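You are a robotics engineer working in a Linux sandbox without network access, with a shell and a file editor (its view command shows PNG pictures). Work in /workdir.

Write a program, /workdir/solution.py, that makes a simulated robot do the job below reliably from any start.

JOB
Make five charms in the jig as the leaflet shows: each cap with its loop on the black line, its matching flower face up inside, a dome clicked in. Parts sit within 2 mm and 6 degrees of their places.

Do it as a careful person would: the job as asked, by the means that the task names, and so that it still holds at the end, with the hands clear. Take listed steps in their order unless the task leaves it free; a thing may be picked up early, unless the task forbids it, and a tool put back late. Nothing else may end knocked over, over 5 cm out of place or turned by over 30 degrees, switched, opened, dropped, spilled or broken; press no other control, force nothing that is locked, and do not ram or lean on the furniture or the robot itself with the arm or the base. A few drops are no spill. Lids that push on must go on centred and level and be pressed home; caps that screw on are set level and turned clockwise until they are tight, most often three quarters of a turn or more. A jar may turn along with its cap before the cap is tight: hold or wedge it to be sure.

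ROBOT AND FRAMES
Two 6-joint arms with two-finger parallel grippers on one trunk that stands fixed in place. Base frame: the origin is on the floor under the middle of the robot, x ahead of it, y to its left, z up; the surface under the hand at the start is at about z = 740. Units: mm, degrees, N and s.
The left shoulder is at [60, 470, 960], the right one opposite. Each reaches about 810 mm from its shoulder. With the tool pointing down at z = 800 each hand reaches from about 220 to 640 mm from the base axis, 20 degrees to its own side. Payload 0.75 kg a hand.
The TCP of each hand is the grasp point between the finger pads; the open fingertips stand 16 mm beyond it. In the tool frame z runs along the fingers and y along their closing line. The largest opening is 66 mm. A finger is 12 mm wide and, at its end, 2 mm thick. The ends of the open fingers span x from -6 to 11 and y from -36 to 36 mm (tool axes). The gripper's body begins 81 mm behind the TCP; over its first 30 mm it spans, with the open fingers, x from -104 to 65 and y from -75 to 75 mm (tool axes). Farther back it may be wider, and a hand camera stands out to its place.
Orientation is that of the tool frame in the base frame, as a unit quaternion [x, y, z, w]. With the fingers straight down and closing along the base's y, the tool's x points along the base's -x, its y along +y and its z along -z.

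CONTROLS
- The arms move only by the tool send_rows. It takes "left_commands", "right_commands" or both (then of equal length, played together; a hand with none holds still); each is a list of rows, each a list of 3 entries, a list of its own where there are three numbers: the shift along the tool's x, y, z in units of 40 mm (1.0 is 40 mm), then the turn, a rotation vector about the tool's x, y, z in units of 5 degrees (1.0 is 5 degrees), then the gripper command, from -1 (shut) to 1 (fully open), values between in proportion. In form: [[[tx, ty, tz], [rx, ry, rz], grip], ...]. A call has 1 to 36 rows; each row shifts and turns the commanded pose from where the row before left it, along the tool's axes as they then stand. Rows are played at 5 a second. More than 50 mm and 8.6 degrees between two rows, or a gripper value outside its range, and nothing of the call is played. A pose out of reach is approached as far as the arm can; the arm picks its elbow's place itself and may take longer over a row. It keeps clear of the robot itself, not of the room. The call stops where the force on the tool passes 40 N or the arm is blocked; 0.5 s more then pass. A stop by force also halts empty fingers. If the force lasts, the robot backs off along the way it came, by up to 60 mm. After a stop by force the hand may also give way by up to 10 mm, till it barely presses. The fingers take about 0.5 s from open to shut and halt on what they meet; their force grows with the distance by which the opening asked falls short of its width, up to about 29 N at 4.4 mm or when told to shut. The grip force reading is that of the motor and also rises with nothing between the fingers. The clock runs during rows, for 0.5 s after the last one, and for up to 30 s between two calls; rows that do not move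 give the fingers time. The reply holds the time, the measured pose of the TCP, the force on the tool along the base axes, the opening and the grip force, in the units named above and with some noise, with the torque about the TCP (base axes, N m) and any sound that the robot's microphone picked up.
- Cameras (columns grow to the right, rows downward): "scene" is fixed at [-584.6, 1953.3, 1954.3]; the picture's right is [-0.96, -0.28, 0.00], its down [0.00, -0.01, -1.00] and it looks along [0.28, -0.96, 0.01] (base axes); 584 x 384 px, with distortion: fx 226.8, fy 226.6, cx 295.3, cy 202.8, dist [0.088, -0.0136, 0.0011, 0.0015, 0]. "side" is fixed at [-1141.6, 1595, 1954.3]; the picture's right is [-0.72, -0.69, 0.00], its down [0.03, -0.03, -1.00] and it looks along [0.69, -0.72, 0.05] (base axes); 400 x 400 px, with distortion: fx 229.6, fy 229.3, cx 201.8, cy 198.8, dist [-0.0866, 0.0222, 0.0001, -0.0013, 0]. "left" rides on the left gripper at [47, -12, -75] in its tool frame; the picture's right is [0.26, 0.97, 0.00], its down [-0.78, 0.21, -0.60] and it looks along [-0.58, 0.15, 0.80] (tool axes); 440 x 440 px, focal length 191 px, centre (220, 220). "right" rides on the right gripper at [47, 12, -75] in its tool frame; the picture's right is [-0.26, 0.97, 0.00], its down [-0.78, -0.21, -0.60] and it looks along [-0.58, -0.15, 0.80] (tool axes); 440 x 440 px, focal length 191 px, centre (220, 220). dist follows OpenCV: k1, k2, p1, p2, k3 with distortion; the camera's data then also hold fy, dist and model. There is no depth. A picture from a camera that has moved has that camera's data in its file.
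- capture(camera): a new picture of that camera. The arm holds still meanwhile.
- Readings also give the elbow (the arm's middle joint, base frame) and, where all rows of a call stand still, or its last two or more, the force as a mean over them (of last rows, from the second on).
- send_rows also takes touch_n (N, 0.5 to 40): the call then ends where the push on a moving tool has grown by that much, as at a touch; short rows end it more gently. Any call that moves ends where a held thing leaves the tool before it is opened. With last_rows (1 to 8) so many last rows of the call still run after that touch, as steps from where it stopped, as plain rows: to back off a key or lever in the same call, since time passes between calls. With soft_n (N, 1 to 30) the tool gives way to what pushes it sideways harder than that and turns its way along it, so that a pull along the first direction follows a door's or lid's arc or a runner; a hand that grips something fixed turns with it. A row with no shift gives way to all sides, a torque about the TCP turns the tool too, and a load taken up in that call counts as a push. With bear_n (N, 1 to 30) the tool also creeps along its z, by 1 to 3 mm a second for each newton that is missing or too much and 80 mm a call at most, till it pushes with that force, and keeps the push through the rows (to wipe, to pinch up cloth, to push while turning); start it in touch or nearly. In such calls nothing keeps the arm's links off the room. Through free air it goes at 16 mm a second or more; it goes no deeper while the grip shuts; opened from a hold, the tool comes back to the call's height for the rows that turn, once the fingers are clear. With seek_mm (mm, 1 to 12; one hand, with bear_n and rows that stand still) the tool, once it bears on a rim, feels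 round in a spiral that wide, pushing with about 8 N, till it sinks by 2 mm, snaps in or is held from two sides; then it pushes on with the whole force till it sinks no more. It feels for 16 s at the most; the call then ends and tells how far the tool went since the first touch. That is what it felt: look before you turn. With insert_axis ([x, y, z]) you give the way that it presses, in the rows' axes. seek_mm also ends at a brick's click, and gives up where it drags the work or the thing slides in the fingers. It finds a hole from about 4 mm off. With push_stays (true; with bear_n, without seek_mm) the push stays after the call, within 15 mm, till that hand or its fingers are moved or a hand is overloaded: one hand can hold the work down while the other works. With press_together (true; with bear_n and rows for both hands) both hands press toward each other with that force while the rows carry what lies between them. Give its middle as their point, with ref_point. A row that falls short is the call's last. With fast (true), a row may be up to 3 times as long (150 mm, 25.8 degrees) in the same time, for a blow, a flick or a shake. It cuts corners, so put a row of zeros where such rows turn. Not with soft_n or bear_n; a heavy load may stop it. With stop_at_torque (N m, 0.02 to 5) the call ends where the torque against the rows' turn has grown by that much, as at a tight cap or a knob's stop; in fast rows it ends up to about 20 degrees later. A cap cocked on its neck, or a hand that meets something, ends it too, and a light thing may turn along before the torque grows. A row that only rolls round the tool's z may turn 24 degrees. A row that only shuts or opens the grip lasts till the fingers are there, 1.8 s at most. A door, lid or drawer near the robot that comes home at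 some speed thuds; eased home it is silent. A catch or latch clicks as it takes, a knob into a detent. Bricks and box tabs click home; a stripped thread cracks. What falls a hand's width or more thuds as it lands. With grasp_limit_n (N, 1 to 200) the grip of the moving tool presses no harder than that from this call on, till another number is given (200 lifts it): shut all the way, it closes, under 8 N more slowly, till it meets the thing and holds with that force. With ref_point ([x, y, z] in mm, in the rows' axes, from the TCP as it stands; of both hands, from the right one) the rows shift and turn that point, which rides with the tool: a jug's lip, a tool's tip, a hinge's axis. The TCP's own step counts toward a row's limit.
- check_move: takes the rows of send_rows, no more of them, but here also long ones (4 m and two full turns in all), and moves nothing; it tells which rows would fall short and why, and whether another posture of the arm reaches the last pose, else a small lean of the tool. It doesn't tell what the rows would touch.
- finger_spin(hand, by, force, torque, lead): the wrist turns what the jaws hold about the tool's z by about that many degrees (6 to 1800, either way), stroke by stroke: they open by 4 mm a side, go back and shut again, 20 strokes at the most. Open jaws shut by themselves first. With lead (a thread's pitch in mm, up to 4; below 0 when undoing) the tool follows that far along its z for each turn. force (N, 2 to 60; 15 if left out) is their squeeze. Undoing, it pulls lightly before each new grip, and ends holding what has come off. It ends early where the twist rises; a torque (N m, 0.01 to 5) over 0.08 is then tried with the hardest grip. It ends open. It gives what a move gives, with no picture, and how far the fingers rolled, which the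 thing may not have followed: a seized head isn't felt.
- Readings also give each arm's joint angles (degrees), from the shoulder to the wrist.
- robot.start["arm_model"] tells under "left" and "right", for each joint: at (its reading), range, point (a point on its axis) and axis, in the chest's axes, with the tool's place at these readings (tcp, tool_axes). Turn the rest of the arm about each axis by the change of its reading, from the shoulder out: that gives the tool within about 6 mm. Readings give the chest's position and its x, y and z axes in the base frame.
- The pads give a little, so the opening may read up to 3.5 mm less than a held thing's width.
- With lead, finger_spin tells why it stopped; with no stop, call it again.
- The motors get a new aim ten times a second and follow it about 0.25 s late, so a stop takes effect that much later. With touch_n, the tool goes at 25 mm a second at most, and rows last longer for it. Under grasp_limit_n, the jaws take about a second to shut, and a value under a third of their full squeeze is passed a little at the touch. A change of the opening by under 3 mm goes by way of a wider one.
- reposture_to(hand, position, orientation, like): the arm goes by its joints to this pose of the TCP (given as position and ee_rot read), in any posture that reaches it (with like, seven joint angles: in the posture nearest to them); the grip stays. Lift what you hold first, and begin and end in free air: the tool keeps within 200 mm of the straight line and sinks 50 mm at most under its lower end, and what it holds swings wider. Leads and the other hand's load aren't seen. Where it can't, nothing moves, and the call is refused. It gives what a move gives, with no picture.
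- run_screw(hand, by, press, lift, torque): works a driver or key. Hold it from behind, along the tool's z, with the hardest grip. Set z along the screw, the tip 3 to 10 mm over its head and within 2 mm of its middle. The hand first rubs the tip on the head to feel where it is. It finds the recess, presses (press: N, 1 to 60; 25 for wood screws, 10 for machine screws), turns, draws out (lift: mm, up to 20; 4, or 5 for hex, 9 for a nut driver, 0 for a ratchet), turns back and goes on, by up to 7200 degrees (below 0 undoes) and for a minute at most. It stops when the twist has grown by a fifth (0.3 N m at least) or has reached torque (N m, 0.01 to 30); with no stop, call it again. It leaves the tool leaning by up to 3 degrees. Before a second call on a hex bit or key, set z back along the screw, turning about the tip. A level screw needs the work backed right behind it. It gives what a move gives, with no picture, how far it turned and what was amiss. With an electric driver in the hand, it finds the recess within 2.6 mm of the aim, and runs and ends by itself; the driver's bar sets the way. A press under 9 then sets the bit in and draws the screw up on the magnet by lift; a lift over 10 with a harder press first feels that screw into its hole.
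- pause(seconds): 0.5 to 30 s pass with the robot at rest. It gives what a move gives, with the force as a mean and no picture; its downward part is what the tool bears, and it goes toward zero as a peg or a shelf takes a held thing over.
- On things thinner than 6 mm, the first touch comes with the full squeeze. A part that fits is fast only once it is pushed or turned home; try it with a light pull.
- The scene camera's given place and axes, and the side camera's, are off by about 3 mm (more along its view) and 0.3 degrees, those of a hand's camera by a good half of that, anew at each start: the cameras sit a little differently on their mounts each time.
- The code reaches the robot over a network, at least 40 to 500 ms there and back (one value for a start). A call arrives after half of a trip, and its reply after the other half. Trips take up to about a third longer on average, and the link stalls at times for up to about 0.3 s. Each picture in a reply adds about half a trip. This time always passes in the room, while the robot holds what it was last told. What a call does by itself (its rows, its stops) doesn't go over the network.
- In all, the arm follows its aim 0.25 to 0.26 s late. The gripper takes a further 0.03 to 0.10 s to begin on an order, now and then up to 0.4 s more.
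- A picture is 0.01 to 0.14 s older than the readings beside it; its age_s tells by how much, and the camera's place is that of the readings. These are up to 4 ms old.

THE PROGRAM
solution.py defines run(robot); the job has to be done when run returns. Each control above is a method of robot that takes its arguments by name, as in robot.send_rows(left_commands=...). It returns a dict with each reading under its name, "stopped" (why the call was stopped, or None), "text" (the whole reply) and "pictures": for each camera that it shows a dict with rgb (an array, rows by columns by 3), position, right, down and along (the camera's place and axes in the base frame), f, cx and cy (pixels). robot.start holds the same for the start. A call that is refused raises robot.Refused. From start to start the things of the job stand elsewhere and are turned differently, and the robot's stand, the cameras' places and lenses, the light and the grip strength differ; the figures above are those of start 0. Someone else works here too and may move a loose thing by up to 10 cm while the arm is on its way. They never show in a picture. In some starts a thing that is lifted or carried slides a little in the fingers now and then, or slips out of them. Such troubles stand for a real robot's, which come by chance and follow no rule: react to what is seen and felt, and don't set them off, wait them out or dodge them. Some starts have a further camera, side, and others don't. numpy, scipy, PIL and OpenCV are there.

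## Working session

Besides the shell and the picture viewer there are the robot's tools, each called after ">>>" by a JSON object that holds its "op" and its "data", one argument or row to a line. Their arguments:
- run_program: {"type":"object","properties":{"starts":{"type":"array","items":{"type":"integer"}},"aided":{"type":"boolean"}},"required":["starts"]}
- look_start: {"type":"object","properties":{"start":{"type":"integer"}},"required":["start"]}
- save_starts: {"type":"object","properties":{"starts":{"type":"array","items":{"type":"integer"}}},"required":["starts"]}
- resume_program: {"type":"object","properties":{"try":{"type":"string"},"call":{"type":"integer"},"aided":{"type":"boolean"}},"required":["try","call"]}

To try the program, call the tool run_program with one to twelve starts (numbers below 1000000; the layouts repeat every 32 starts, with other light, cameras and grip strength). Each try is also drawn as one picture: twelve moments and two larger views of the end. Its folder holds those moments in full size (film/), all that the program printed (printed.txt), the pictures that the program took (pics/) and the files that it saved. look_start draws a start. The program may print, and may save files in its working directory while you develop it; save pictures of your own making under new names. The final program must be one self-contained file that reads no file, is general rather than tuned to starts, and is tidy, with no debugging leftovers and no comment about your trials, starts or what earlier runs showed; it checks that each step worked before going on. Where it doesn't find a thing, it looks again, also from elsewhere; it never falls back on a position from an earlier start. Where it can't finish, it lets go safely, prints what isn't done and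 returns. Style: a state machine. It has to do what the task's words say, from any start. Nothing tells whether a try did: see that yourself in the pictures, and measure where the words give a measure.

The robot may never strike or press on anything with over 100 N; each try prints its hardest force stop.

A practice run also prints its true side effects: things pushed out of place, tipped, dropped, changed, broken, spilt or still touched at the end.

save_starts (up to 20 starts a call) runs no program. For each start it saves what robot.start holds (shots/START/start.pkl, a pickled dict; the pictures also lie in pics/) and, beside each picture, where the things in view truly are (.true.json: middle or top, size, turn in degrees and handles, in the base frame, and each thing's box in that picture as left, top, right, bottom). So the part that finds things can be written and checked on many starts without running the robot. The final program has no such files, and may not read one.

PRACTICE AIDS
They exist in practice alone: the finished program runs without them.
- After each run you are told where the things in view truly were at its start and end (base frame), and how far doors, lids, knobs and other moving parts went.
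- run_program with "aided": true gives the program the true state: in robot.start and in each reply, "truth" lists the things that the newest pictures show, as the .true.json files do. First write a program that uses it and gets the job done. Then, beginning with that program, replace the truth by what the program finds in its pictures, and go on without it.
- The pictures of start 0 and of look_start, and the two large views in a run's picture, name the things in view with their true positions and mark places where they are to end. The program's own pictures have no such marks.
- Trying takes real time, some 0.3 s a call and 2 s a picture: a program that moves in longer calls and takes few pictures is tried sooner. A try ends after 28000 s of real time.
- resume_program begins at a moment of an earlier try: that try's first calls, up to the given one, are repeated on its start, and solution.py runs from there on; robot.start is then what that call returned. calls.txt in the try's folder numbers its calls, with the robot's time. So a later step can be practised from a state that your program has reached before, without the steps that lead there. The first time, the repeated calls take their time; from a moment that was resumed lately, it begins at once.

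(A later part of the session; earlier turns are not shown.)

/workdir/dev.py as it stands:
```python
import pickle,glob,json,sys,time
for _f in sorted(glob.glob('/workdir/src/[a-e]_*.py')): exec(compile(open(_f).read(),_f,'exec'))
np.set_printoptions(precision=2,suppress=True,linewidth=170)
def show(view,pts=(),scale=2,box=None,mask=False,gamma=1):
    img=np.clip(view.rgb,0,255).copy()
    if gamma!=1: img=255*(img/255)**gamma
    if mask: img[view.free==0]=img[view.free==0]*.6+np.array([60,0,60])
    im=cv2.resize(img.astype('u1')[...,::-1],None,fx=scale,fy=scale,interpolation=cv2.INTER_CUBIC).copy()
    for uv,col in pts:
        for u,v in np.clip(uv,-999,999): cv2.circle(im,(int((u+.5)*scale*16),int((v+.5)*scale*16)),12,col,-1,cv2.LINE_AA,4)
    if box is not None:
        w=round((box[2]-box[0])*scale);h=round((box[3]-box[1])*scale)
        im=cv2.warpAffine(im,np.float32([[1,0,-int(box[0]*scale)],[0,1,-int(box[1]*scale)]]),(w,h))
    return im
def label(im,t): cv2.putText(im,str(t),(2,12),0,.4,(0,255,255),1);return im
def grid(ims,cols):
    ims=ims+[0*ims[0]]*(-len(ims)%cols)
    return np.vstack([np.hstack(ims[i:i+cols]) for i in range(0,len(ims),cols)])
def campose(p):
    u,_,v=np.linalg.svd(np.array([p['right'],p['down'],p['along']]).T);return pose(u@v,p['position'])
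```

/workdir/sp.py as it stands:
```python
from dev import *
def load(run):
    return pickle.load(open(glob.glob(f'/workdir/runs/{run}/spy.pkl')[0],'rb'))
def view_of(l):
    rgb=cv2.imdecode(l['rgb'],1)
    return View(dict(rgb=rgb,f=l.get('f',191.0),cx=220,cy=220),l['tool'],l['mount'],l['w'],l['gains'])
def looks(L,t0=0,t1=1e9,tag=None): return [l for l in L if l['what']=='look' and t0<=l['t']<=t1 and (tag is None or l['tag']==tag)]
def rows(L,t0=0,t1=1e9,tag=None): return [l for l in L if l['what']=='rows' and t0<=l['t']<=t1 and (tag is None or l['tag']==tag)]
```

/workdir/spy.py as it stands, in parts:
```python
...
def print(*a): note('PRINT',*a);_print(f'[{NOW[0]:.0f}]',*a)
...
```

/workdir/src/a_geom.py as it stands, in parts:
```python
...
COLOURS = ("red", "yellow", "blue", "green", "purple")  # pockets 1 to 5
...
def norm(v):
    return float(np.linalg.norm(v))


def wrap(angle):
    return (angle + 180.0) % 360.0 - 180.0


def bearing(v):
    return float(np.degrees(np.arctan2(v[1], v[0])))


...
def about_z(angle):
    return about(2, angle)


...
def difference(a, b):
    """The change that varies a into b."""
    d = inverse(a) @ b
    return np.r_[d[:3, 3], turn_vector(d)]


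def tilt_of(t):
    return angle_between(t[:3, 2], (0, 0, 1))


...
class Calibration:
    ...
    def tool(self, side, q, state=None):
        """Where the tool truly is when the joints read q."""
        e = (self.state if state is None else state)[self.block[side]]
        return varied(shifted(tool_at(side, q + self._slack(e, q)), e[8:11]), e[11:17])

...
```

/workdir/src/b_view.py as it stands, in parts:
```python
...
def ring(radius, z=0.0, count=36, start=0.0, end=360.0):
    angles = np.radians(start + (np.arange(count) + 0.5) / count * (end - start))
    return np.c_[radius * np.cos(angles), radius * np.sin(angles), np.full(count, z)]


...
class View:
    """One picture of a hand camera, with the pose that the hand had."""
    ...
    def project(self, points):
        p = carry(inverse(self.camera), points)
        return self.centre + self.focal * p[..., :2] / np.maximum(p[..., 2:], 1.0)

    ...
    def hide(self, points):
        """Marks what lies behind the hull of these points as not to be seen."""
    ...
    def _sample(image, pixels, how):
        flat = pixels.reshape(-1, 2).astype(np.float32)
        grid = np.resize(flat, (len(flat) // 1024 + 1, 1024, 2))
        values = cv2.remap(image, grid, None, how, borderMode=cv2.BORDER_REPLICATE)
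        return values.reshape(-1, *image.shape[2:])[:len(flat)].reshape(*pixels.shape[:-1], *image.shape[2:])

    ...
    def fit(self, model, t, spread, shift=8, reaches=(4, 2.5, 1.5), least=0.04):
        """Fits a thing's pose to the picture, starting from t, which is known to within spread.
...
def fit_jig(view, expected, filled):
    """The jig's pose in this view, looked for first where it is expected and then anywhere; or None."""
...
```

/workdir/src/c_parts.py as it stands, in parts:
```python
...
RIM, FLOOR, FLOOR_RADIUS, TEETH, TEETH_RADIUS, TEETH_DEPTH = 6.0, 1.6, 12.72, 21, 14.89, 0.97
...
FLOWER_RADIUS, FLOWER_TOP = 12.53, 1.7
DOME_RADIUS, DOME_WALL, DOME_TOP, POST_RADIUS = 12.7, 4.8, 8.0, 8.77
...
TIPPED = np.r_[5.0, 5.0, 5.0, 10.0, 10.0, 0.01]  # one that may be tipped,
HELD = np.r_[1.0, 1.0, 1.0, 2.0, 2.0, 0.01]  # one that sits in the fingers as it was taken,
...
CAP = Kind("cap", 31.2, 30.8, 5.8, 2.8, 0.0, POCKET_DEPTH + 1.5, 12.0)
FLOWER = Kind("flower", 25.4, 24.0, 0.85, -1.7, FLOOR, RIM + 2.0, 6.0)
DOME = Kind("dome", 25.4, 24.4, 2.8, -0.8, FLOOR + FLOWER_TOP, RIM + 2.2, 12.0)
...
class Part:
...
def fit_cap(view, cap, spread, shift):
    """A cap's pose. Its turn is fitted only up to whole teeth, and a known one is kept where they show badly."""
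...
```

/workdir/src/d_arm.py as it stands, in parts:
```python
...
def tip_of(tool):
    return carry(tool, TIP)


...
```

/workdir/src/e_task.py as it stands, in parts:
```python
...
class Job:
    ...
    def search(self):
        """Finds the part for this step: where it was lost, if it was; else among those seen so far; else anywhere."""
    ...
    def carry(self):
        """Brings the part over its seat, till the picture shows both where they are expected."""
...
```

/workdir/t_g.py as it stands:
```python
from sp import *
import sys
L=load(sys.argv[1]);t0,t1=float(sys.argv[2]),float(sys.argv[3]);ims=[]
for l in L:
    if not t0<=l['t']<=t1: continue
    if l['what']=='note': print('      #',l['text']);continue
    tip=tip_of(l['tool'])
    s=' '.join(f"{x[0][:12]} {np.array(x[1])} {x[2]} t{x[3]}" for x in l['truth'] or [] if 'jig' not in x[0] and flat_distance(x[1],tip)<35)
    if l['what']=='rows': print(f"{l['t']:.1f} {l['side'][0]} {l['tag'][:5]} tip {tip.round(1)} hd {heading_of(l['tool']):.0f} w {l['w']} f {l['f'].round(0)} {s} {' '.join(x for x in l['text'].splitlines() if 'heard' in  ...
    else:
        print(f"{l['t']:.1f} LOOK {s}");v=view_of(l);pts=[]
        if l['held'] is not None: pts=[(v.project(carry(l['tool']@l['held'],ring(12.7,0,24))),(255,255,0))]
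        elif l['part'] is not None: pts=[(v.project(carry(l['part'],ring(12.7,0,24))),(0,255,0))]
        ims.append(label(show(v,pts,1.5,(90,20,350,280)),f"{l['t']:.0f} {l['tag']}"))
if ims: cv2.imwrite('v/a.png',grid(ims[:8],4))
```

```bash
cd /workdir && cat > t_cr.py <<'E'
from sp import *
R=[]
for f in sorted(glob.glob('runs/02[03]_*/spy.pkl')):
    L=pickle.load(open(f,'rb'));r=rows(L)
    for a,b in zip(r,r[1:]):
        if a['side']==b['side'] and np.allclose(a['aim'],b['aim']) and a['grip']!=b['grip'] and abs(a['grip']-b['grip'])>3:
            mid=(a['lag'][1]+a['lag'][-1])/2
            R.append((b['tag'],b['grip']<a['grip'],b['w'],a['aim']-a['q']-mid,b['q']-a['q'],tip_of(b['tool'])-tip_of(a['tool']),(a['lag'][1]-a['lag'][-1])/2))
for tag,shut,hold in (('grasp',True,True),('grasp',True,False),('place',False,False),('press',True,False),('press',False,False)):
    S=[x for x in R if x[0]==tag and x[1]==shut and (not shut or (x[2]>20)==hold)]
    if len(S)<5: continue
    e=np.array([x[3] for x in S]);d=np.array([x[4] for x in S]);t=np.array([x[5] for x in S])
    print(tag,shut,hold,len(S),'tip sd',t.std(0),'mean',t.mean(0));print('  e sd',e.std(0),'d sd',d.std(0),'d mean',d.mean(0),'slope',(e*d).sum(0)/(e*e).sum(0),'corr',np.array([np.corrcoef(e[:,i],d[:,i])[0,1] for i in range(6)]))
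print(np.median([x[6] for x in R],0))
E
python3 t_cr.py
```

```text
grasp True True 438 tip sd [0.77 0.69 0.54] mean [0.15 0.04 0.15]
  e sd [0.04 0.09 0.2  0.19 0.24 0.17] d sd [0.04 0.03 0.11 0.19 0.24 0.16] d mean [ 0.   -0.01 -0.01  0.01 -0.03 -0.  ] slope [ 0.14 -0.03 -0.04  0.42  0.41  0.27] corr [ 0.15 -0.08 -0.06  0.41  0.4   0.3 ]
grasp True False 25 tip sd [1.98 2.18 1.24] mean [0.08 0.17 0.93]
  e sd [0.05 0.1  0.2  0.14 0.24 0.12] d sd [0.28 0.13 0.21 0.27 0.33 0.2 ] d mean [ 0.02 -0.07 -0.02  0.06  0.    0.03] slope [0.7  0.3  0.16 1.3  0.62 1.02] corr [0.12 0.38 0.24 0.73 0.51 0.59]
place False False 638 tip sd [0.59 0.61 0.36] mean [-0.04  0.02  0.03]
  e sd [0.03 0.18 0.19 0.16 0.19 0.18] d sd [0.01 0.02 0.07 0.18 0.22 0.11] d mean [ 0.   -0.   -0.    0.    0.02  0.  ] slope [0.13 0.02 0.07 0.35 0.44 0.12] corr [0.26 0.14 0.19 0.31 0.38 0.2 ]
press True False 103 tip sd [0.62 0.68 0.41] mean [0.14 0.06 0.13]
  e sd [0.12 0.16 0.24 0.14 0.23 0.16] d sd [0.03 0.02 0.09 0.11 0.22 0.09] d mean [-0.   -0.01 -0.01  0.01 -0.04  0.01] slope [0.13 0.02 0.11 0.24 0.46 0.19] corr [0.62 0.13 0.28 0.3  0.46 0.32]
press False False 103 tip sd [0.61 0.63 0.55] mean [-0.12  0.03 -0.05]
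  e sd [0.03 0.22 0.27 0.13 0.21 0.16] d sd [0.01 0.02 0.11 0.13 0.22 0.09] d mean [-0.   -0.01  0.02  0.03  0.    0.01] slope [0.05 0.03 0.21 0.43 0.34 0.27] corr [0.12 0.33 0.48 0.44 0.36 0.49]
[0.3  0.81 0.42 0.17 0.25 0.28]
```

```bash
cd /workdir && python3 t_g.py 023_start172 246 268 | cut -c1-200;  awk '$1>80 && $1<190' runs/023_start167/notes.txt | cut -c1-130 | head -60
```

```text
247.8 r grasp tip [ 515.6 -214.5  775.9] hd 30 w 24.5 f [ 3.  2. -1.] glass dome [ 514. -215.  786.] 90.0 t0 
247.8 LOOK glass dome [ 514. -215.  786.] 90.0 t0
      #    held [ 0.4  -0.35 -0.51  0.    0.    0.  ] 24.5
      # > carry red dome
250.9 r carry tip [ 503.9 -130.1  785.1] hd 33 w 24.5 f [-4. -3. -1.] red charm ca [ 505. -132.  772.] 153.0 t3 red flower d [ 506. -129.  771.] 152.0 t3 glass dome [ 502. -130.  796.] 92.0 t2 
250.9 LOOK red charm ca [ 505. -132.  772.] 153.0 t3 red flower d [ 506. -129.  771.] 152.0 t3 glass dome [ 502. -130.  796.] 92.0 t1
      #    held [0.01 0.33 0.18 0.   0.   0.  ] 24.5
      #    reach 537 q [38. 49. 66. -2. 57.  6.]
      # > place red dome
253.0 r place tip [ 506.2 -127.9  774.4] hd 33 w 24.5 f [-2. -2. -1.] red charm ca [ 505. -132.  772.] 153.0 t3 red flower d [ 506. -129.  771.] 152.0 t3 glass dome [ 505. -128.  785.] 92.0 t2 
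      #    settle True 0 [-0.69  1.13 -0.24] [-0.69  1.13 -0.24]
254.8 r place tip [ 505.3 -130.2  768.8] hd 33 w 24.5 f [ 2.  2. -2.] red charm ca [ 503. -133.  773.] 152.0 t4 red flower d [ 505. -130.  772.] 150.0 t4 glass dome [ 504. -130.  779.] 92.0 t2 
256.1 r place tip [ 505.5 -129.1  770.3] hd 33 w 24.5 f [ 2.  2. -2.] red charm ca [ 504. -133.  772.] 155.0 t3 red flower d [ 506. -130.  771.] 165.0 t3 glass dome [ 504. -129.  781.] 92.0 t3 
257.4 r place tip [ 506.5 -130.   769.7] hd 33 w 24.5 f [ 2.  2. -1.] red charm ca [ 504. -133.  772.] 155.0 t3 red flower d [ 506. -130.  771.] 165.0 t3 glass dome [ 505. -130.  780.] 92.0 t3 
258.6 r place tip [ 505.1 -128.4  768.7] hd 33 w 24.5 f [ 3.  2. -1.] red charm ca [ 504. -133.  772.] 155.0 t3 red flower d [ 506. -130.  771.] 165.0 t3 glass dome [ 504. -129.  779.] 92.0 t3 
259.9 r place tip [ 506.5 -129.6  770.2] hd 33 w 24.5 f [ 3.  3. -1.] red charm ca [ 505. -132.  772.] 157.0 t3 red flower d [ 507. -129.  771.] 166.0 t3 glass dome [ 505. -130.  781.] 92.0 t3 
      #    settle True 4 [-1.62 -1.14 -1.83] [-0.38 -0.59 -0.4 ]
261.4 r place tip [ 505.9 -129.2  769.7] hd 33 w 33.5 f [-1. -0. -0.] red charm ca [ 505. -133.  772.] 158.0 t3 red flower d [ 506. -130.  771.] 168.0 t3 glass dome [ 506. -130.  778.] 93.0 t3 
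263.3 r place tip [ 506.7 -128.4  790. ] hd 33 w 33.5 f [ 3.  2. -1.] red charm ca [ 505. -133.  772.] 158.0 t3 red flower d [ 506. -130.  771.] 168.0 t3 glass dome [ 506. -130.  778.] 93.0 t3 
264.4 r place tip [ 506.1 -128.8  790. ] hd 33 w 66.0 f [ 1.  0. -2.] red charm ca [ 505. -133.  772.] 158.0 t3 red flower d [ 506. -130.  771.] 168.0 t3 glass dome [ 506. -130.  778.] 93.0 t3 
      # > press red dome
266.0 r press tip [ 509.  -127.2  791. ] hd 33 w 66.0 f [ 3.  2. -1.] red charm ca [ 505. -133.  772.] 158.0 t3 red flower d [ 506. -130.  771.] 168.0 t3 glass dome [ 506. -130.  778.] 93.0 t3 
266.0 LOOK red charm ca [ 505. -133.  772.] 158.0 t3 red flower d [ 506. -130.  771.] 168.0 t3 glass dome [ 506. -130.  778.] 93.0 t3
267.6 r press tip [ 510.1 -126.1  790.9] hd 32 w 6.5 f [4. 4. 0.] red charm ca [ 505. -133.  772.] 158.0 t3 red flower d [ 506. -130.  771.] 168.0 t3 glass dome [ 506. -130.  778.] 93.0 t3 
  83.5 > choose red cap
  83.5 > search red cap
 108.2 > approach red cap
 114.6    left at [583. 178. 748.] foot -8.0 tilt 0 lean 12 reach 561 q [30. 56. 56. -5. 57. 22.]
 114.6 > grasp red cap
 120.1    settle True 2 [-1.85  0.31 -3.  ] [-1.07  0.02  0.58]
 124.0    held [-0.56 -0.24  0.55 -0.33  0.1  -0.6 ] 31.0
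 124.0 > carry red cap
 124.0 > set_down red cap
 128.5    settle True 0 [ 0.23 -1.03  0.65] [ 0.23 -1.03  0.65]
 143.9 > approach red cap
 151.7    left at [372. 158. 734.] foot 0.0 tilt 0 lean 29 reach 499 q [ 55.  48.  80. -23.  73. 141.]
 151.7 > grasp red cap
 156.3    settle True 1 [ 1.37 -1.63 -1.92] [-0.37 -0.13 -0.4 ]
 160.2    held [ 0.02 -0.25 -0.45 -0.12  0.13 -0.61] 30.8
 160.2 > carry red cap
 166.9    held [-0.11  0.07 -0.27  0.28 -0.03 34.82] 30.8
 170.7    held [ 0.01 -0.16 -0.01 -0.23 -0.08 -0.03] 30.8
 170.7    reach 562 q [ 37.  57.  55.  23.  44. -53.]
 170.7 > place red cap
 174.1    settle True 1 [ 0.    0.94 -3.55] [ 0.35  0.74 -1.94]
 178.3    settle True 2 [-1.56  0.46 -1.3 ] [-0.61 -0.3  -0.52]
 182.4 > check_cap red cap
 182.4    seated [  0.11   0.66   0.01   0.01   0.01 -34.51]
 187.7    seated [ -0.08   0.48  -0.     0.     0.   -37.19]
 187.7 PRINT Red cap: its loop is 36 degrees off the line.
 187.7 > approach red cap
```

```bash
cd /workdir && python3 - <<'E'
import glob,re,numpy as np
for f in sorted(glob.glob('runs/0[12]*/notes.txt')):
    step=''
    for s in open(f):
        if ' > ' in s: step=s[8:].strip()
        m=re.search(r'held \[(.*)\]',s)
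        if m:
            d=np.array(m.group(1).split(),float)
            if abs(d[5])>4 or np.abs(d[:3]).max()>2 or np.abs(d[3:5]).max()>6: print(f[5:17],step,s.strip()[:75])
E
```

```text
015_start1/n grasp red cap 92.6    held [ 0.7   1.08  0.31 -0.2   0.06  4.1 ] 30.8
015_start38/ carry red cap 197.1    held [  0.15   0.15   0.08  -0.7    0.47 103.41] 30.6
016_start18/ grasp red cap 120.3    held [ 0.62  0.78  0.58  0.16 -0.42  5.15] 30.7
019_start11/ grasp yellow cap 244.7    held [-0.71  0.3   0.15 -1.01 -0.97 -5.17] 31.1
019_start11/ carry yellow cap 248.6    held [-0.08 -0.33  0.    0.21  0.45  4.49] 31.1
019_start11/ grasp blue cap 326.4    held [-0.71  0.9   0.04  0.08 -0.03 -6.28] 30.9
019_start11/ grasp blue cap 358.4    held [-1.52  2.12  0.4   0.52  0.37 -5.76] 30.9
019_start11/ carry purple cap 504.6    held [-0.01  0.07 -0.68 -0.61 -0.58 10.14] 31.3
019_start15/ grasp red cap 114.9    held [ 0.48  0.97  0.79  0.42 -0.19  5.78] 30.8
019_start21/ carry yellow cap 200.8    held [-0.01  0.08 -0.36 -0.74  0.28  4.75] 31.2
019_start21/ grasp green cap 351.9    held [ 0.37 -0.46  0.15  0.31 -0.56 -4.59] 30.8
019_start21/ grasp purple cap 381.3    held [ 0.73 -0.88  0.21  0.39 -0.75 -5.47] 30.8
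019_start24/ carry red flower 175.6    held [ 2.1   0.81 -0.85  0.9  -0.53 -0.  ] 23.9
019_start24/ grasp blue cap 318.8    held [-0.82  0.77  0.48 -0.07  1.68 -5.28] 31.0
019_start29/ grasp yellow cap 265.2    held [ 0.5   1.    0.54  0.48 -0.44  6.33] 31.0
019_start29/ grasp blue cap 290.1    held [ 0.3   0.46 -0.15  0.67 -0.2   5.5 ] 31.0
019_start3/n carry red cap 163.4    held [ 0.02  0.01  0.06  0.34 -0.34  9.88] 31.3
019_start3/n grasp purple cap 524.4    held [-0.12 -1.02  0.59 -1.31 -0.76  8.23] 30.9
019_start5/n grasp blue cap 237.7    held [-0.37  1.77  0.71  0.62 -0.14 -6.91] 31.0
019_start5/n grasp purple cap 437.5    held [ 0.27 -0.55 -0.15  0.7  -0.05  5.19] 30.4
019_start5/n grasp green flower 997.2    held [ 1.82 -0.51 -5.43 -5.53 -0.39  0.  ] 24.1
019_start7/n grasp red cap 131.4    held [-1.14  0.43  2.02 -1.07  3.34 -3.77] 31.4
019_start7/n grasp blue cap 342.8    held [-1.    1.39  1.99  1.45 -0.17 15.38] 30.7
019_start7/n grasp blue cap 371.8    held [ 0.05 -0.5   0.14 -0.08  0.03 16.16] 30.7
020_start101 carry red flower 149.2    held [ 0.09 -1.04 -3.97 -5.11  2.28  0.  ] 23.9
020_start101 grasp yellow cap 226.6    held [ 0.76  1.62 -2.25 -1.72  0.47  0.  ] 31.0
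020_start101 carry yellow cap 231.2    held [-1.35 -2.03  1.75  0.88 -0.28 -0.15] 31.0
020_start101 grasp blue cap 841.2    held [-0.64 -0.69  4.47  2.07 -3.71 -0.  ] 31.0
020_start103 carry green cap 384.6    held [ 0.05 -0.26 -0.82  8.28 -1.84 -0.  ] 31.0
020_start108 carry red flower 215.0    held [ 2.01  2.53  3.7  -3.74 -3.58 -0.  ] 23.9
020_start108 carry blue cap 364.2    held [ 0.07 -0.05  0.01  0.13 -0.28 16.98] 30.8
020_start108 grasp red cap 1115.2    held [ 1.95  0.77  5.23 -4.49 -5.67 -0.01] 30.8
020_start108 carry red cap 1116.9    held [-0.09  0.37  2.24  2.64 10.46  0.  ] 30.8
020_start111 carry yellow flower 512.4    held [ 0.02  0.91 -3.33  2.58 -0.15 -0.  ] 24.1
020_start112 carry yellow flower 590.7    held [-0.92  0.26  2.3   4.06 -0.79 -0.  ] 24.1
020_start114 grasp blue flower 834.9    held [ 3.51  1.99  1.41  0.22 -0.34 -0.  ] 24.0
020_start114 grasp yellow dome 948.7    held [-2.08 -0.05 -0.15  0.    0.    0.  ] 24.5
020_start120 carry yellow flower 412.2    held [-0.62 -1.36  3.61 -2.25 -0.29  0.  ] 24.1
020_start123 carry yellow flower 510.6    held [ 1.05  1.8   3.82  6.44 -4.27  0.  ] 23.9
020_start123 grasp yellow cap 725.7    held [ 0.29 -1.36  4.04 -6.62  0.13 -0.02] 30.8
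020_start127 grasp yellow flower 554.9    held [ 1.64 -0.7   3.17 -1.09 -2.92 -0.  ] 24.1
020_start96/ grasp yellow cap 924.3    held [ 0.89 -0.63  6.01  3.04  6.55 -0.  ] 30.8
020_start98/ carry red flower 218.8    held [ 0.52  0.96 -4.18  1.44  5.39 -0.  ] 24.0
023_start160 carry blue cap 958.6    held [ 0.85 -0.65  2.17 -3.73 -2.31  0.  ] 31.0
023_start160 grasp green cap 1163.2    held [ 1.02 -0.81  5.28  4.03  5.24 -0.  ] 30.7
023_start167 carry red cap 166.9    held [-0.11  0.07 -0.27  0.28 -0.03 34.82] 30.8
023_start167 carry yellow cap 442.3    held [ 2.53 -1.34  2.29 -1.64  3.1   3.59] 31.0
023_start167 carry green cap 592.8    held [-1.03 -0.86  1.57 -2.53 -6.79 -0.01] 30.8
023_start181 grasp red flower 268.1    held [2.81 2.46 1.66 1.88 0.55 0.  ] 23.9
023_start181 carry yellow flower 663.8    held [-2.71  0.41 -1.89  3.59  6.25  0.  ] 23.9
023_start181 grasp yellow cap 934.3    held [-0.09 -0.23  5.93  3.94 -4.91 -0.  ] 30.9
023_start181 grasp blue dome 992.6    held [-2.24 -0.19 -0.23  0.    0.    0.  ] 24.6
023_start181 grasp purple dome 1201.3    held [-2.14 -0.76 -0.02  0.    0.    0.  ] 24.5
023_start184 grasp red flower 173.4    held [ 2.43  1.23  0.85  0.16 -1.03 -0.  ] 24.0
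023_start184 grasp yellow flower 481.4    held [ 0.88 -0.06  2.05  0.6  -1.89  0.  ] 24.0
023_start184 carry yellow flower 485.0    held [-0.75 -2.35  3.42 -3.49  0.71 -0.  ] 24.0
023_start184 grasp purple flower 671.3    held [-1.06 -2.33  1.27 -0.47 -4.6   0.  ] 24.2
```

```bash
cd /workdir && cat > t_h2.py <<'E'
from sp import *
K={'cap':CAP,'flower':FLOWER,'dome':DOME};R=[]
for f in sorted(glob.glob('runs/02[03]_*/spy.pkl')):
    L=pickle.load(open(f,'rb'))
    for l in looks(L,tag='carry'):
        if l['held'] is None or l['kind']=='dome' or not l['truth']: continue
        k=K[l['kind']];v=view_of(l);T=l['truth'];jig=next((x for x in T if 'jig' in x[0]),None)
        x=next((x for x in T if x[0].startswith(COLOURS[l['pocket']]) and ('cap' in x[0])==(k is CAP)),None)
        if jig is None or x is None: continue
        h=copy.copy(v);h.hide(carry(v.tool @ l['held'], np.vstack([ring(17, 0, 12), ring(17, DOME_TOP, 12)])))
        j=fit_jig(h,l['jig'],l['filled'])
        if j is None: continue
        j=j.pose;rot=about_z(wrap(bearing(j[:3,0])-jig[2]))
        true=j[:3,3]+rot@(np.array(x[1])-jig[1])
        p=Part(k,l['pocket'],v.tool@l['held'],footing=0.,turn_known=True,lining=FLOOR+FLOWER_TOP*(l['flower'] and k is CAP))
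        if k is CAP: a,b=fit_cap(v,p,HELD,3),fit_cap(v,p,TIPPED,8)
        else: a,b=v.fit(flower_model,p.pose,HELD,3,(3,2,1.5,1.5)),v.fit(flower_model,p.pose,TIPPED,8,(3,2,1.5,1.5))
        mid=(0,3.1,3) if k is CAP else (0,0,.85)
        R.append((f[5:17],l['t'],l['kind'],[carry(t,mid)-true for t in (p.pose,a.pose,b.pose)],a.support,b.support,difference(a.pose,b.pose),x[3],[tilt_of(t) for t in (p.pose,a.pose,b.pose)],a.count))
pickle.dump(R,open('h2.pkl','wb'))
for kind in ('cap','flower'):
    S=[r for r in R if r[2]==kind];E=np.array([r[3] for r in S]);m=np.median(E[:,1],0);E-=m
    print(kind,len(S),m,'sd before/firm/slid',E.std(0).round(2).tolist())
    for r,e in zip(S,E):
        if norm(r[6][:3])>2 or norm(r[6][3:5])>6 or norm(e[1])>2.5: print('  ',r[0],round(r[1]),e.round(1).tolist(),round(r[4],2),round(r[5],2),r[9],'tilt',r[7],np.round(r[8]))
E
python3 t_h2.py
```

```text
cap 130 [  0.91  -0.08 -11.59] sd before/firm/slid [[0.84, 0.69, 1.32], [0.81, 0.66, 1.34], [0.85, 0.69, 1.36]]
   020_start101 231 [[2.6, 1.5, -1.3], [2.1, 1.2, -1.1], [0.1, 0.8, 0.4]] 0.88 0.92 56 tilt 4 [3. 2. 3.]
   020_start101 843 [[-0.8, -0.8, 4.9], [-0.9, -0.8, 5.1], [-0.8, -0.7, 4.7]] 0.95 0.87 42 tilt 1 [3. 3. 3.]
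   020_start103 385 [[-0.2, -0.2, 0.8], [-0.5, -0.6, 0.0], [-0.2, 0.5, 0.4]] 0.93 0.81 68 tilt 3 [3. 3. 8.]
   020_start108 1117 [[-2.0, 0.6, 2.5], [-1.8, 0.4, 4.2], [-2.6, 0.6, 4.8]] 0.71 0.98 24 tilt 10 [ 1.  5. 12.]
   020_start108 1119 [[-1.7, -0.4, 4.9], [-1.5, -0.3, 4.8], [-1.4, -0.2, 4.6]] 0.98 1.0 42 tilt 3 [1. 2. 3.]
   020_start123 727 [[-1.6, -0.7, 3.9], [-1.6, -0.7, 3.6], [-1.9, -0.7, 4.4]] 0.78 0.79 28 tilt 15 [9. 8. 4.]
   020_start127 310 [[1.6, -0.6, -1.8], [1.8, -0.7, -2.0], [1.9, -0.7, -2.0]] 0.96 0.96 66 tilt 5 [5. 4. 4.]
   020_start96/ 926 [[-1.4, 0.1, 5.4], [-1.4, 0.2, 5.6], [-1.4, 0.2, 5.6]] 0.98 0.98 43 tilt 4 [3. 3. 3.]
   023_start160 959 [[-0.2, 0.4, 0.5], [-0.3, 0.5, 0.8], [-1.0, 0.9, 2.5]] 0.91 0.89 41 tilt 4 [3. 3. 4.]
   023_start160 1165 [[-0.3, -0.2, 5.8], [-0.3, -0.2, 5.9], [-0.3, -0.2, 5.8]] 1.0 1.0 43 tilt 4 [3. 3. 3.]
   023_start167 442 [[0.6, -0.2, -0.4], [0.6, -0.2, -0.2], [-2.1, 0.8, 1.7]] 0.92 0.88 58 tilt 3 [3. 2. 6.]
   023_start167 593 [[0.2, 0.1, 0.9], [0.5, 0.1, 0.8], [1.5, 0.9, 2.4]] 0.7 0.86 26 tilt 3 [3. 1. 5.]
   023_start167 595 [[0.6, 0.5, 3.3], [0.5, 0.4, 3.1], [0.2, 0.2, 2.0]] 0.86 0.73 31 tilt 10 [3. 3. 6.]
   023_start181 936 [[-0.8, 0.1, 5.2], [-0.8, 0.1, 5.3], [-0.8, 0.1, 5.4]] 1.0 1.0 44 tilt 2 [4. 4. 3.]
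flower 132 [  0.87   0.21 -10.68] sd before/firm/slid [[0.85, 0.95, 1.21], [0.9, 1.0, 1.29], [1.8, 2.14, 2.44]]
   020_start101 149 [[-0.4, 1.5, -0.1], [-0.3, 1.4, -0.1], [0.7, 1.9, -4.1]] 0.59 0.72 17 tilt 4 [3. 3. 9.]
   020_start103 452 [[-0.5, 0.1, 0.1], [0.6, 1.2, -1.0], [-1.2, 0.6, -3.2]] 0.31 0.5 11 tilt 3 [2. 2. 6.]
   020_start108 215 [[0.3, 1.1, -2.5], [0.7, 0.5, -2.2], [2.0, 3.8, 1.3]] 0.55 0.66 18 tilt 2 [2. 2. 7.]
   020_start108 519 [[-1.3, 1.3, -0.0], [-1.4, 1.1, 0.5], [2.5, 1.8, 3.6]] 0.69 0.56 20 tilt 2 [2. 4. 8.]
   020_start108 553 [[-0.5, -0.4, -1.6], [-0.4, -0.3, -0.7], [-1.5, -4.4, -5.2]] 0.79 0.45 23 tilt 3 [2. 4. 3.]
   020_start108 619 [[-0.8, -0.7, 0.3], [-0.5, -0.9, 0.1], [-1.8, -0.7, 4.6]] 0.79 0.46 22 tilt 4 [2. 3. 4.]
   020_start111 512 [[-0.1, -0.6, 0.6], [-0.2, -0.5, 1.0], [0.8, -0.2, -2.7]] 0.79 0.68 23 tilt 3 [3. 4. 5.]
   020_start111 549 [[-2.1, -0.4, -0.8], [-1.2, -0.4, 0.5], [-3.2, -4.5, -4.0]] 0.5 0.46 14 tilt 2 [3. 4. 5.]
   020_start112 591 [[1.1, -1.2, -0.7], [1.1, -1.2, -0.4], [0.0, -1.0, 1.5]] 0.52 0.73 16 tilt 5 [5. 5. 7.]
   020_start112 623 [[-1.6, -1.5, -0.0], [-0.8, -1.5, 1.2], [-1.6, 3.0, 2.5]] 0.55 0.42 16 tilt 6 [ 6.  7. 10.]
   020_start114 166 [[1.7, -1.2, 2.0], [1.6, -1.6, 2.1], [0.7, -1.4, 1.5]] 0.53 0.65 16 tilt 5 [5. 3. 2.]
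   020_start114 803 [[0.3, 0.1, 0.2], [0.3, 0.2, 0.5], [0.6, 2.8, -2.0]] 0.59 0.54 17 tilt 4 [4. 5. 2.]
   020_start114 842 [[0.6, -0.8, 1.1], [0.6, -1.2, 0.9], [0.2, 2.0, 4.2]] 0.46 0.24 13 tilt 4 [5. 4. 5.]
   020_start114 924 [[-1.0, -0.6, 0.9], [-1.0, -1.1, 1.1], [-3.1, -2.0, 3.5]] 0.39 0.57 12 tilt 5 [5. 5. 8.]
   020_start120 412 [[-0.7, -0.6, -0.0], [-1.1, -0.7, -0.1], [-1.7, -1.8, 3.5]] 0.67 0.68 20 tilt 3 [3. 4. 4.]
   020_start122 199 [[-0.6, 0.0, 0.4], [-0.5, 0.1, 0.3], [-3.2, -2.3, 3.9]] 0.5 0.41 17 tilt 4 [3. 3. 2.]
   020_start122 666 [[-0.0, -0.2, 0.8], [-0.0, -0.2, 0.9], [2.2, 4.2, -2.6]] 0.48 0.45 14 tilt 1 [3. 3. 5.]
   020_start122 702 [[0.1, 0.4, -0.9], [0.7, 0.8, -0.1], [1.8, 2.6, 3.7]] 0.35 0.39 11 tilt 3 [2. 2. 5.]
   020_start122 773 [[1.1, -2.2, -2.6], [1.7, -2.5, -0.6], [-3.5, -1.2, -5.3]] 0.3 0.55 8 tilt 2 [2. 1. 5.]
   020_start123 511 [[1.0, -0.3, 0.3], [-0.1, -1.1, 2.2], [2.4, -0.5, 4.4]] 0.34 0.66 10 tilt 7 [ 9.  9. 17.]
   020_start123 513 [[3.4, -0.1, 5.0], [3.2, -0.0, 4.7], [1.8, -2.0, 7.3]] 0.41 0.5 13 tilt 2 [8. 9. 8.]
   020_start123 591 [[1.0, -1.5, 0.1], [1.0, -1.8, 0.0], [2.9, -0.7, -4.5]] 0.5 0.24 15 tilt 8 [ 8.  8. 15.]
   020_start127 559 [[0.2, -1.5, 3.0], [0.4, -1.5, 3.2], [-0.5, -3.7, 5.0]] 0.41 0.41 11 tilt 4 [5. 5. 6.]
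   020_start96/ 352 [[0.3, 0.7, -0.9], [0.4, 0.5, -1.0], [-2.3, -0.6, -4.1]] 0.68 0.59 19 tilt 1 [3. 2. 2.]
   020_start98/ 219 [[-0.8, 1.0, 0.2], [-0.9, 2.0, -1.1], [0.6, 0.4, -3.9]] 0.5 0.77 16 tilt 7 [ 7.  8. 11.]
   020_start98/ 221 [[0.3, -0.4, -4.0], [-0.2, -0.5, -4.2], [-2.7, -1.3, -4.9]] 0.41 0.39 14 tilt 6 [6. 5. 5.]
   020_start98/ 529 [[-0.7, 1.4, 1.0], [-0.8, 1.3, 1.0], [1.9, 2.7, -1.7]] 0.59 0.47 16 tilt 5 [ 6.  5. 10.]
   020_start98/ 616 [[0.3, 0.8, -0.0], [0.3, 0.8, -0.2], [-4.7, 0.3, -3.6]] 0.6 0.38 21 tilt 7 [6. 5. 4.]
   023_start160 742 [[-1.5, -1.2, -0.1], [-1.5, -1.3, -0.1], [-4.0, 1.3, 3.1]] 0.73 0.5 22 tilt 5 [3. 3. 3.]
   023_start163 206 [[1.0, -1.1, 0.9], [1.0, -1.5, 0.6], [4.7, 2.6, 4.4]] 0.47 0.44 14 tilt 4 [4. 3. 8.]
   023_start163 741 [[-0.7, -0.2, -0.4], [-0.0, -0.4, -0.2], [-2.8, 1.8, -4.4]] 0.4 0.29 12 tilt 4 [4. 3. 7.]
   023_start163 820 [[-1.1, -1.4, -0.9], [-0.9, 0.0, -0.1], [-3.2, -0.4, -6.2]] 0.13 0.31 4 tilt 4 [3. 4. 4.]
   023_start163 855 [[1.6, -0.8, -1.3], [1.9, -0.9, -1.1], [-2.9, 3.2, -3.6]] 0.23 0.28 7 tilt 4 [4. 4. 1.]
   023_start167 304 [[-0.7, 0.2, -0.1], [-0.6, 0.1, -0.2], [0.2, 5.9, -0.9]] 0.72 0.43 23 tilt 4 [3. 4. 8.]
   023_start170 458 [[0.5, -0.2, -0.2], [-0.3, 0.3, -1.5], [1.9, -2.9, 4.3]] 0.42 0.32 13 tilt 4 [4. 5. 8.]
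   023_start170 619 [[-0.0, 0.2, -1.6], [0.3, 1.1, -2.9], [-2.5, 1.9, -4.8]] 0.53 0.59 17 tilt 5 [5. 5. 4.]
   023_start172 634 [[-1.0, -0.2, -0.3], [-1.4, -0.5, -0.1], [1.1, 1.0, -3.7]] 0.68 0.6 21 tilt 1 [2. 2. 4.]
   023_start172 1462 [[0.7, 2.6, -1.8], [0.6, 2.3, -1.9], [0.5, 1.5, -1.1]] 0.68 0.67 25 tilt 4 [2. 3. 4.]
   023_start175 636 [[-0.6, -0.2, 0.0], [-0.7, -0.2, 0.4], [1.6, 3.4, -3.2]] 0.52 0.57 16 tilt 4 [3. 4. 9.]
   023_start175 720 [[-1.5, -0.2, -0.8], [-1.2, -0.4, -0.9], [-4.5, 0.3, -2.4]] 0.69 0.51 22 tilt 8 [3. 3. 8.]
   023_start175 777 [[-0.6, -4.0, -6.1], [-1.0, -4.5, -6.5], [1.7, -0.5, -2.3]] 0.39 0.58 12 tilt 4 [4. 5. 7.]
   023_start175 780 [[-0.4, -1.3, -2.0], [-0.4, -1.2, -1.8], [-5.0, -1.7, -4.5]] 0.41 0.49 12 tilt 1 [1. 0. 9.]
   023_start178 214 [[0.3, -2.1, 2.4], [0.0, -2.2, 2.1], [0.1, -0.7, 0.7]] 1.0 1.0 29 tilt 4 [5. 5. 5.]
   023_start178 724 [[0.8, -0.8, -1.0], [0.9, -0.7, -1.0], [-0.2, -0.6, -4.4]] 0.57 0.5 17 tilt 4 [4. 5. 7.]
   023_start178 1017 [[1.3, 1.6, 1.0], [3.5, 1.9, 2.5], [2.3, 5.8, 3.2]] 0.29 0.45 9 tilt 5 [4. 5. 5.]
   023_start181 664 [[-0.4, 0.7, -1.0], [0.6, 1.2, -1.5], [-0.9, 3.2, -3.0]] 0.28 0.72 8 tilt 3 [3. 3. 8.]
   023_start181 668 [[1.2, 2.1, -2.7], [1.7, 2.0, -2.8], [5.0, 0.5, -3.2]] 0.45 0.38 15 tilt 6 [3. 3. 3.]
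   023_start181 820 [[0.0, -0.2, -0.5], [-0.2, -0.5, -0.1], [-1.6, 6.1, -2.2]] 0.48 0.43 14 tilt 3 [3. 5. 3.]
   023_start184 485 [[-0.7, 0.8, -0.4], [-1.0, 0.4, 0.0], [-2.1, -1.3, 3.0]] 0.5 0.71 14 tilt 2 [3. 4. 4.]
   023_start187 833 [[-0.4, 0.2, 1.5], [-0.4, 0.4, 1.5], [1.6, 4.2, 2.5]] 0.41 0.28 11 tilt 46 [45. 45. 42.]
   023_start187 845 [[-0.5, 0.1, 1.1], [-0.5, 0.2, 1.1], [1.1, 4.1, 2.1]] 0.41 0.24 11 tilt 46 [45. 45. 43.]
   023_start187 858 [[-0.1, -0.4, 1.2], [0.0, -0.3, 1.2], [2.2, 3.2, 2.3]] 0.3 0.34 8 tilt 47 [45. 45. 43.]
   023_start187 870 [[0.3, -0.5, 1.4], [0.5, -0.3, 1.5], [2.1, 3.9, 2.2]] 0.32 0.32 9 tilt 47 [45. 45. 42.]
   023_start187 885 [[-0.6, -0.5, 0.6], [-0.5, -0.4, 0.7], [1.1, 3.8, 1.4]] 0.21 0.28 6 tilt 47 [45. 45. 42.]
   023_start187 897 [[0.4, -0.8, 1.1], [1.2, 0.3, 1.6], [2.3, 3.2, 1.9]] 0.07 0.28 2 tilt 47 [45. 46. 42.]
   023_start187 910 [[0.2, -0.1, 0.7], [0.6, 0.1, 0.9], [1.8, 4.2, 1.5]] 0.1 0.29 3 tilt 47 [45. 45. 43.]
   023_start187 924 [[-0.3, -0.1, 0.8], [-0.3, 0.2, 0.9], [1.4, 4.2, 2.0]] 0.24 0.28 7 tilt 39 [38. 38. 35.]
   023_start187 940 [[0.5, -0.5, 0.6], [1.0, 0.0, 0.8], [2.6, 2.6, 1.9]] 0.03 0.29 1 tilt 47 [46. 46. 47.]
   023_start187 952 [[0.0, -0.1, 0.7], [0.2, 0.3, 0.8], [2.0, 3.3, 1.9]] 0.1 0.3 3 tilt 47 [45. 46. 45.]
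   023_start187 966 [[-0.1, -0.0, 0.7], [-0.0, 0.2, 0.8], [2.0, 3.2, 2.3]] 0.17 0.29 5 tilt 40 [38. 39. 38.]
   023_start187 979 [[0.8, -0.6, 0.7], [1.7, 0.3, 1.2], [2.6, 3.7, 1.5]] 0.1 0.22 3 tilt 48 [46. 47. 43.]
   023_start187 994 [[0.2, -0.0, -0.1], [0.5, 0.3, 0.1], [2.4, 3.1, 1.3]] 0.07 0.28 2 tilt 47 [46. 46. 47.]
   023_start187 1006 [[-0.1, 0.2, 0.4], [0.4, 0.6, 0.6], [1.9, 4.2, 1.3]] 0.03 0.21 1 tilt 47 [45. 46. 43.]
   023_start187 1021 [[0.3, -0.3, 0.4], [1.1, 0.7, 1.1], [2.3, 2.7, 2.2]] 0.07 0.28 2 tilt 40 [39. 40. 39.]
   023_start187 1036 [[-0.2, 0.4, 0.3], [0.7, 1.3, 1.0], [0.7, 5.4, 1.2]] 0.07 0.31 2 tilt 40 [39. 40. 38.]
   023_start187 1053 [[0.3, 0.2, 0.3], [1.2, 1.3, 1.1], [2.1, 4.4, 1.7]] 0.07 0.22 2 tilt 40 [38. 40. 36.]
   023_start187 1065 [[0.3, -0.5, -0.0], [1.3, 0.6, 0.6], [2.2, 3.9, 0.7]] 0.1 0.24 3 tilt 48 [46. 47. 43.]
   023_start187 1078 [[0.2, -0.2, 0.1], [1.0, 0.8, 0.6], [2.3, 3.1, 1.2]] 0.16 0.26 5 tilt 48 [46. 47. 46.]
   023_start187 1080 [[-0.0, 0.1, -0.1], [0.8, 1.2, 0.6], [2.1, 4.5, 1.0]] 0.1 0.28 3 tilt 40 [39. 40. 35.]
   023_start187 1092 [[1.0, 0.3, -0.1], [1.9, 1.4, 0.4], [3.2, 4.0, 0.9]] 0.14 0.21 4 tilt 48 [46. 47. 45.]
   023_start187 1107 [[0.1, -0.4, -0.4], [1.0, 0.5, 0.1], [2.2, 3.9, 0.3]] 0.17 0.24 5 tilt 48 [46. 48. 43.]
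   023_start187 1120 [[1.1, -0.5, -0.7], [2.0, 0.6, -0.1], [2.8, 3.6, 0.3]] 0.12 0.21 4 tilt 48 [46. 47. 45.]
```

```bash
cd /workdir && cat > t_h3.py <<'E'
from sp import *
K={'cap':CAP,'flower':FLOWER,'dome':DOME};R=[];ims=[]
for f in sorted(glob.glob('runs/0[12][903]_*/spy.pkl')):
    L=pickle.load(open(f,'rb'));prev=None
    for l in looks(L):
        if l['held'] is None: prev=None;continue
        if l['tag']=='grasp': prev=l;continue
        if prev is None or l['tag']!='carry': continue
        k=K[l['kind']];a,b=view_of(prev),view_of(l)
        if k is not DOME:
            z={CAP:FLOOR,FLOWER:FLOWER_TOP}[k]
            m=np.zeros((440,440),np.uint8);cv2.fillConvexPoly(m,cv2.convexHull(a.project(carry(a.tool@prev['held'],ring(11.5 if k is FLOWER else 14.5,z if k is FLOWER else 5))).round().astype(np.int32)),1);m&=a.free
            def feat(v):
                c=np.log(v.rgb+10);c=c-c.mean(-1,keepdims=True);return c
            A,B=feat(a),feat(b);ys,xs=np.nonzero(m);S=np.arange(-10,10.1,.5);best=[]
            pa=A[ys,xs];pa=pa-pa.mean(0)
            for dx in S:
                for dy in S:
                    pb=View._sample(B,np.c_[xs+dx,ys+dy],cv2.INTER_LINEAR);pb=pb-pb.mean(0);best.append(((pa*pb).sum()/np.sqrt((pa*pa).sum()*(pb*pb).sum()),dx,dy))
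            c,dx,dy=max(best);R.append((f[5:17],round(l['t']),l['kind'],round(c,2),dx,dy))
        else:
            T=l['truth'] or [];jig=next((x for x in T if 'jig' in x[0]),None);D=[x for x in T if 'dome' in x[0]]
            j=fit_jig(b,l['jig'],l['filled'])
            if jig and D and j:
                x=max(D,key=lambda x:x[1][2]);j=j.pose;true=j[:3,3]+about_z(wrap(bearing(j[:3,0])-jig[2]))@(np.array(x[1])-jig[1])
                R.append((f[5:17],round(l['t']),'dome',x[3],*(carry(b.tool@l['held'],(0,0,4))-true-(.9,0,-11)).round(1)))
        prev=None
for k in ('cap','flower'):
    S=[r for r in R if r[2]==k];d=np.array([np.hypot(*r[4:]) for r in S]);print(k,len(S),np.histogram(d,[0,.4,.8,1.3,2,3,5,20])[0]);print([r for r in S if np.hypot(*r[4:])>1.3])
S=[r for r in R if r[2]=='dome'];E=np.array([r[4:] for r in S]);print(len(S),E.mean(0),E.std(0));print([r for r in S if norm(r[4:])>2.8])
E
time python3 t_h3.py | sed 's/np.float[0-9]*//g'
```

```text
cap 190 [ 52 129   8   0   1   0   0]
[('020_start108', 147, 'cap', (0.92), (-0.5), (-2.5))]
flower 157 [65 83  7  0  0  2  0]
[('020_start103', 721, 'flower', (0.93), (-0.5), (-3.0)), ('020_start108', 582, 'flower', (0.92), (-1.0), (-3.0))]
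141 [ 0.24  0.03 -1.14] [0.98 0.8  1.54]
[('019_start12/', 1894, 'dome', 2, (-2.0), (-0.2), (-2.7)), ('019_start18/', 218, 'dome', 5, (1.6), (0.7), (-2.5)), ('019_start21/', 536, 'dome', 3, (0.8), (-0.8), (-2.6)), ('019_start21/', 572, 'dome', 3, (0.1), (0.2), (-3.2)), ('019_start24/', 1189, 'dome', 2, (0.0), (0.2), (-4.1)), ('019_start24/', 1262, 'dome', 2, (-0.0), (-0.5), (-5.0)), ('019_start3/s', 716, 'dome', 3, (0.6), (0.4), (-3.4)), ('019_start5/s', 1129, 'dome', 3, (1.2), (-0.6), (-2.6)), ('019_start8/s', 191, 'dome', 3, (1.6), (-0.9), (-2.7)), ('019_start8/s', 1101, 'dome', 4, (0.9), (0.1), (-3.3)), ('020_start112', 209, 'dome', 5, (1.9), (-0.9), (-2.6)), ('020_start114', 213, 'dome', 5, (1.1), (-0.2), (-3.2)), ('020_start120', 545, 'dome', 3, (-0.5), (0.4), (-2.9)), ('020_start122', 920, 'dome', 2, (0.5), (-0.4), (-3.3)), ('020_start123', 770, 'dome', 9, (-0.1), (1.0), (2.7)), ('020_start127', 222, 'dome', 5, (-0.5), (-0.3), (-3.7)), ('023_start160', 1042, 'dome', 26, (0.0), (-3.8), (-6.0)), ('023_start163', 1027, 'dome', 5, (1.0), (-0.5), (-3.3)), ('023_start170', 807, 'dome', 4, (-0.8), (0.0), (-3.5)), ('023_start172', 1655, 'dome', 25, (0.9), (-2.9), (-4.9)), ('023_start178', 1103, 'dome', 4, (4.1), (0.7), (-7.6)), ('023_start178', 1292, 'dome', 32, (5.2), (-4.0), (-6.4)), ('023_start184', 874, 'dome', 178, (1.4), (2.1), (-3.2))]
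real	1m44.990s
user	0m57.343s
sys	0m1.594s
```

```bash
cd /workdir && cat > t_h4.py <<'E'
from sp import *
ims=[]
for r,t in (('020_start108',147),('020_start103',721),('020_start108',582),('023_start178',1103)):
    L=load(r);V=[l for l in looks(L,t-25,t+1) if l['held'] is not None][-2:]
    for l in V:
        v=view_of(l);p=v.tool@l['held'];x=min([x for x in l['truth'] if 'jig' not in x[0]],key=lambda x:norm(np.array(x[1])-p[:3,3]-(0,0,12)))
        print(r,l['t'],l['tag'],x,'est',p[:3,3].round(1),round(tilt_of(p)),'lean',round(np.degrees(np.arcsin(-v.tool[2,0]))),l['w'])
        uv=v.project(carry(p,ring(12.6,1.7,24)));ims.append(label(show(v,[(uv,(0,255,0))],4,(172,150,268,222)),f"{r[4:]} {l['t']:.0f}"))
    n=[x for x in L if x['what']=='note' and t<x['t']<t+25];print('   ',[x['text'][:50] for x in n if 'PRINT' in x['text'] or 'seated' in x['text']])
cv2.imwrite('v/a.png',grid(ims[0::2]+ims[1::2],4))
E
python3 t_h4.py
```

```text
020_start108 142.4 grasp ('red charm cap', [288.0, 52.0, 763.0], -137.0, 1) est [286.1  53.3 753.6] 1 lean 18 30.8
020_start108 147.2 carry ('red charm cap', [504.0, -135.0, 790.0], 152.0, 2) est [ 507.7 -131.3  781.6] 2 lean 19 30.8
    ['   seated [ 0.06 -0.34 -0.04  0.   -0.01  0.35]']
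020_start103 716.0 grasp ('green flower disc', [627.0, -29.0, 768.0], -57.0, 2) est [622.8 -31.  757. ] 1 lean 41 24.0
020_start103 720.6 carry ('green flower disc', [394.0, 26.0, 785.0], 8.0, 4) est [389.9  27.9 776.6] 3 lean 40 24.0
    []
020_start108 576.8 grasp ('green flower disc', [630.0, -27.0, 775.0], -59.0, 1) est [630.1 -26.  766.3] 0 lean 46 24.3
020_start108 582.2 carry ('green flower disc', [370.0, -58.0, 789.0], 35.0, 4) est [370.3 -57.6 784.1] 2 lean 44 23.9
    []
023_start178 1098.8 grasp ('glass dome', [514.0, -279.0, 784.0], 89.0, 1) est [ 510.  -278.9  771.7] 0 lean 0 24.3
023_start178 1102.9 carry ('glass dome', [404.0, -129.0, 798.0], 86.0, 4) est [ 402.6 -129.2  786.4] 4 lean 3 24.3
    []
```

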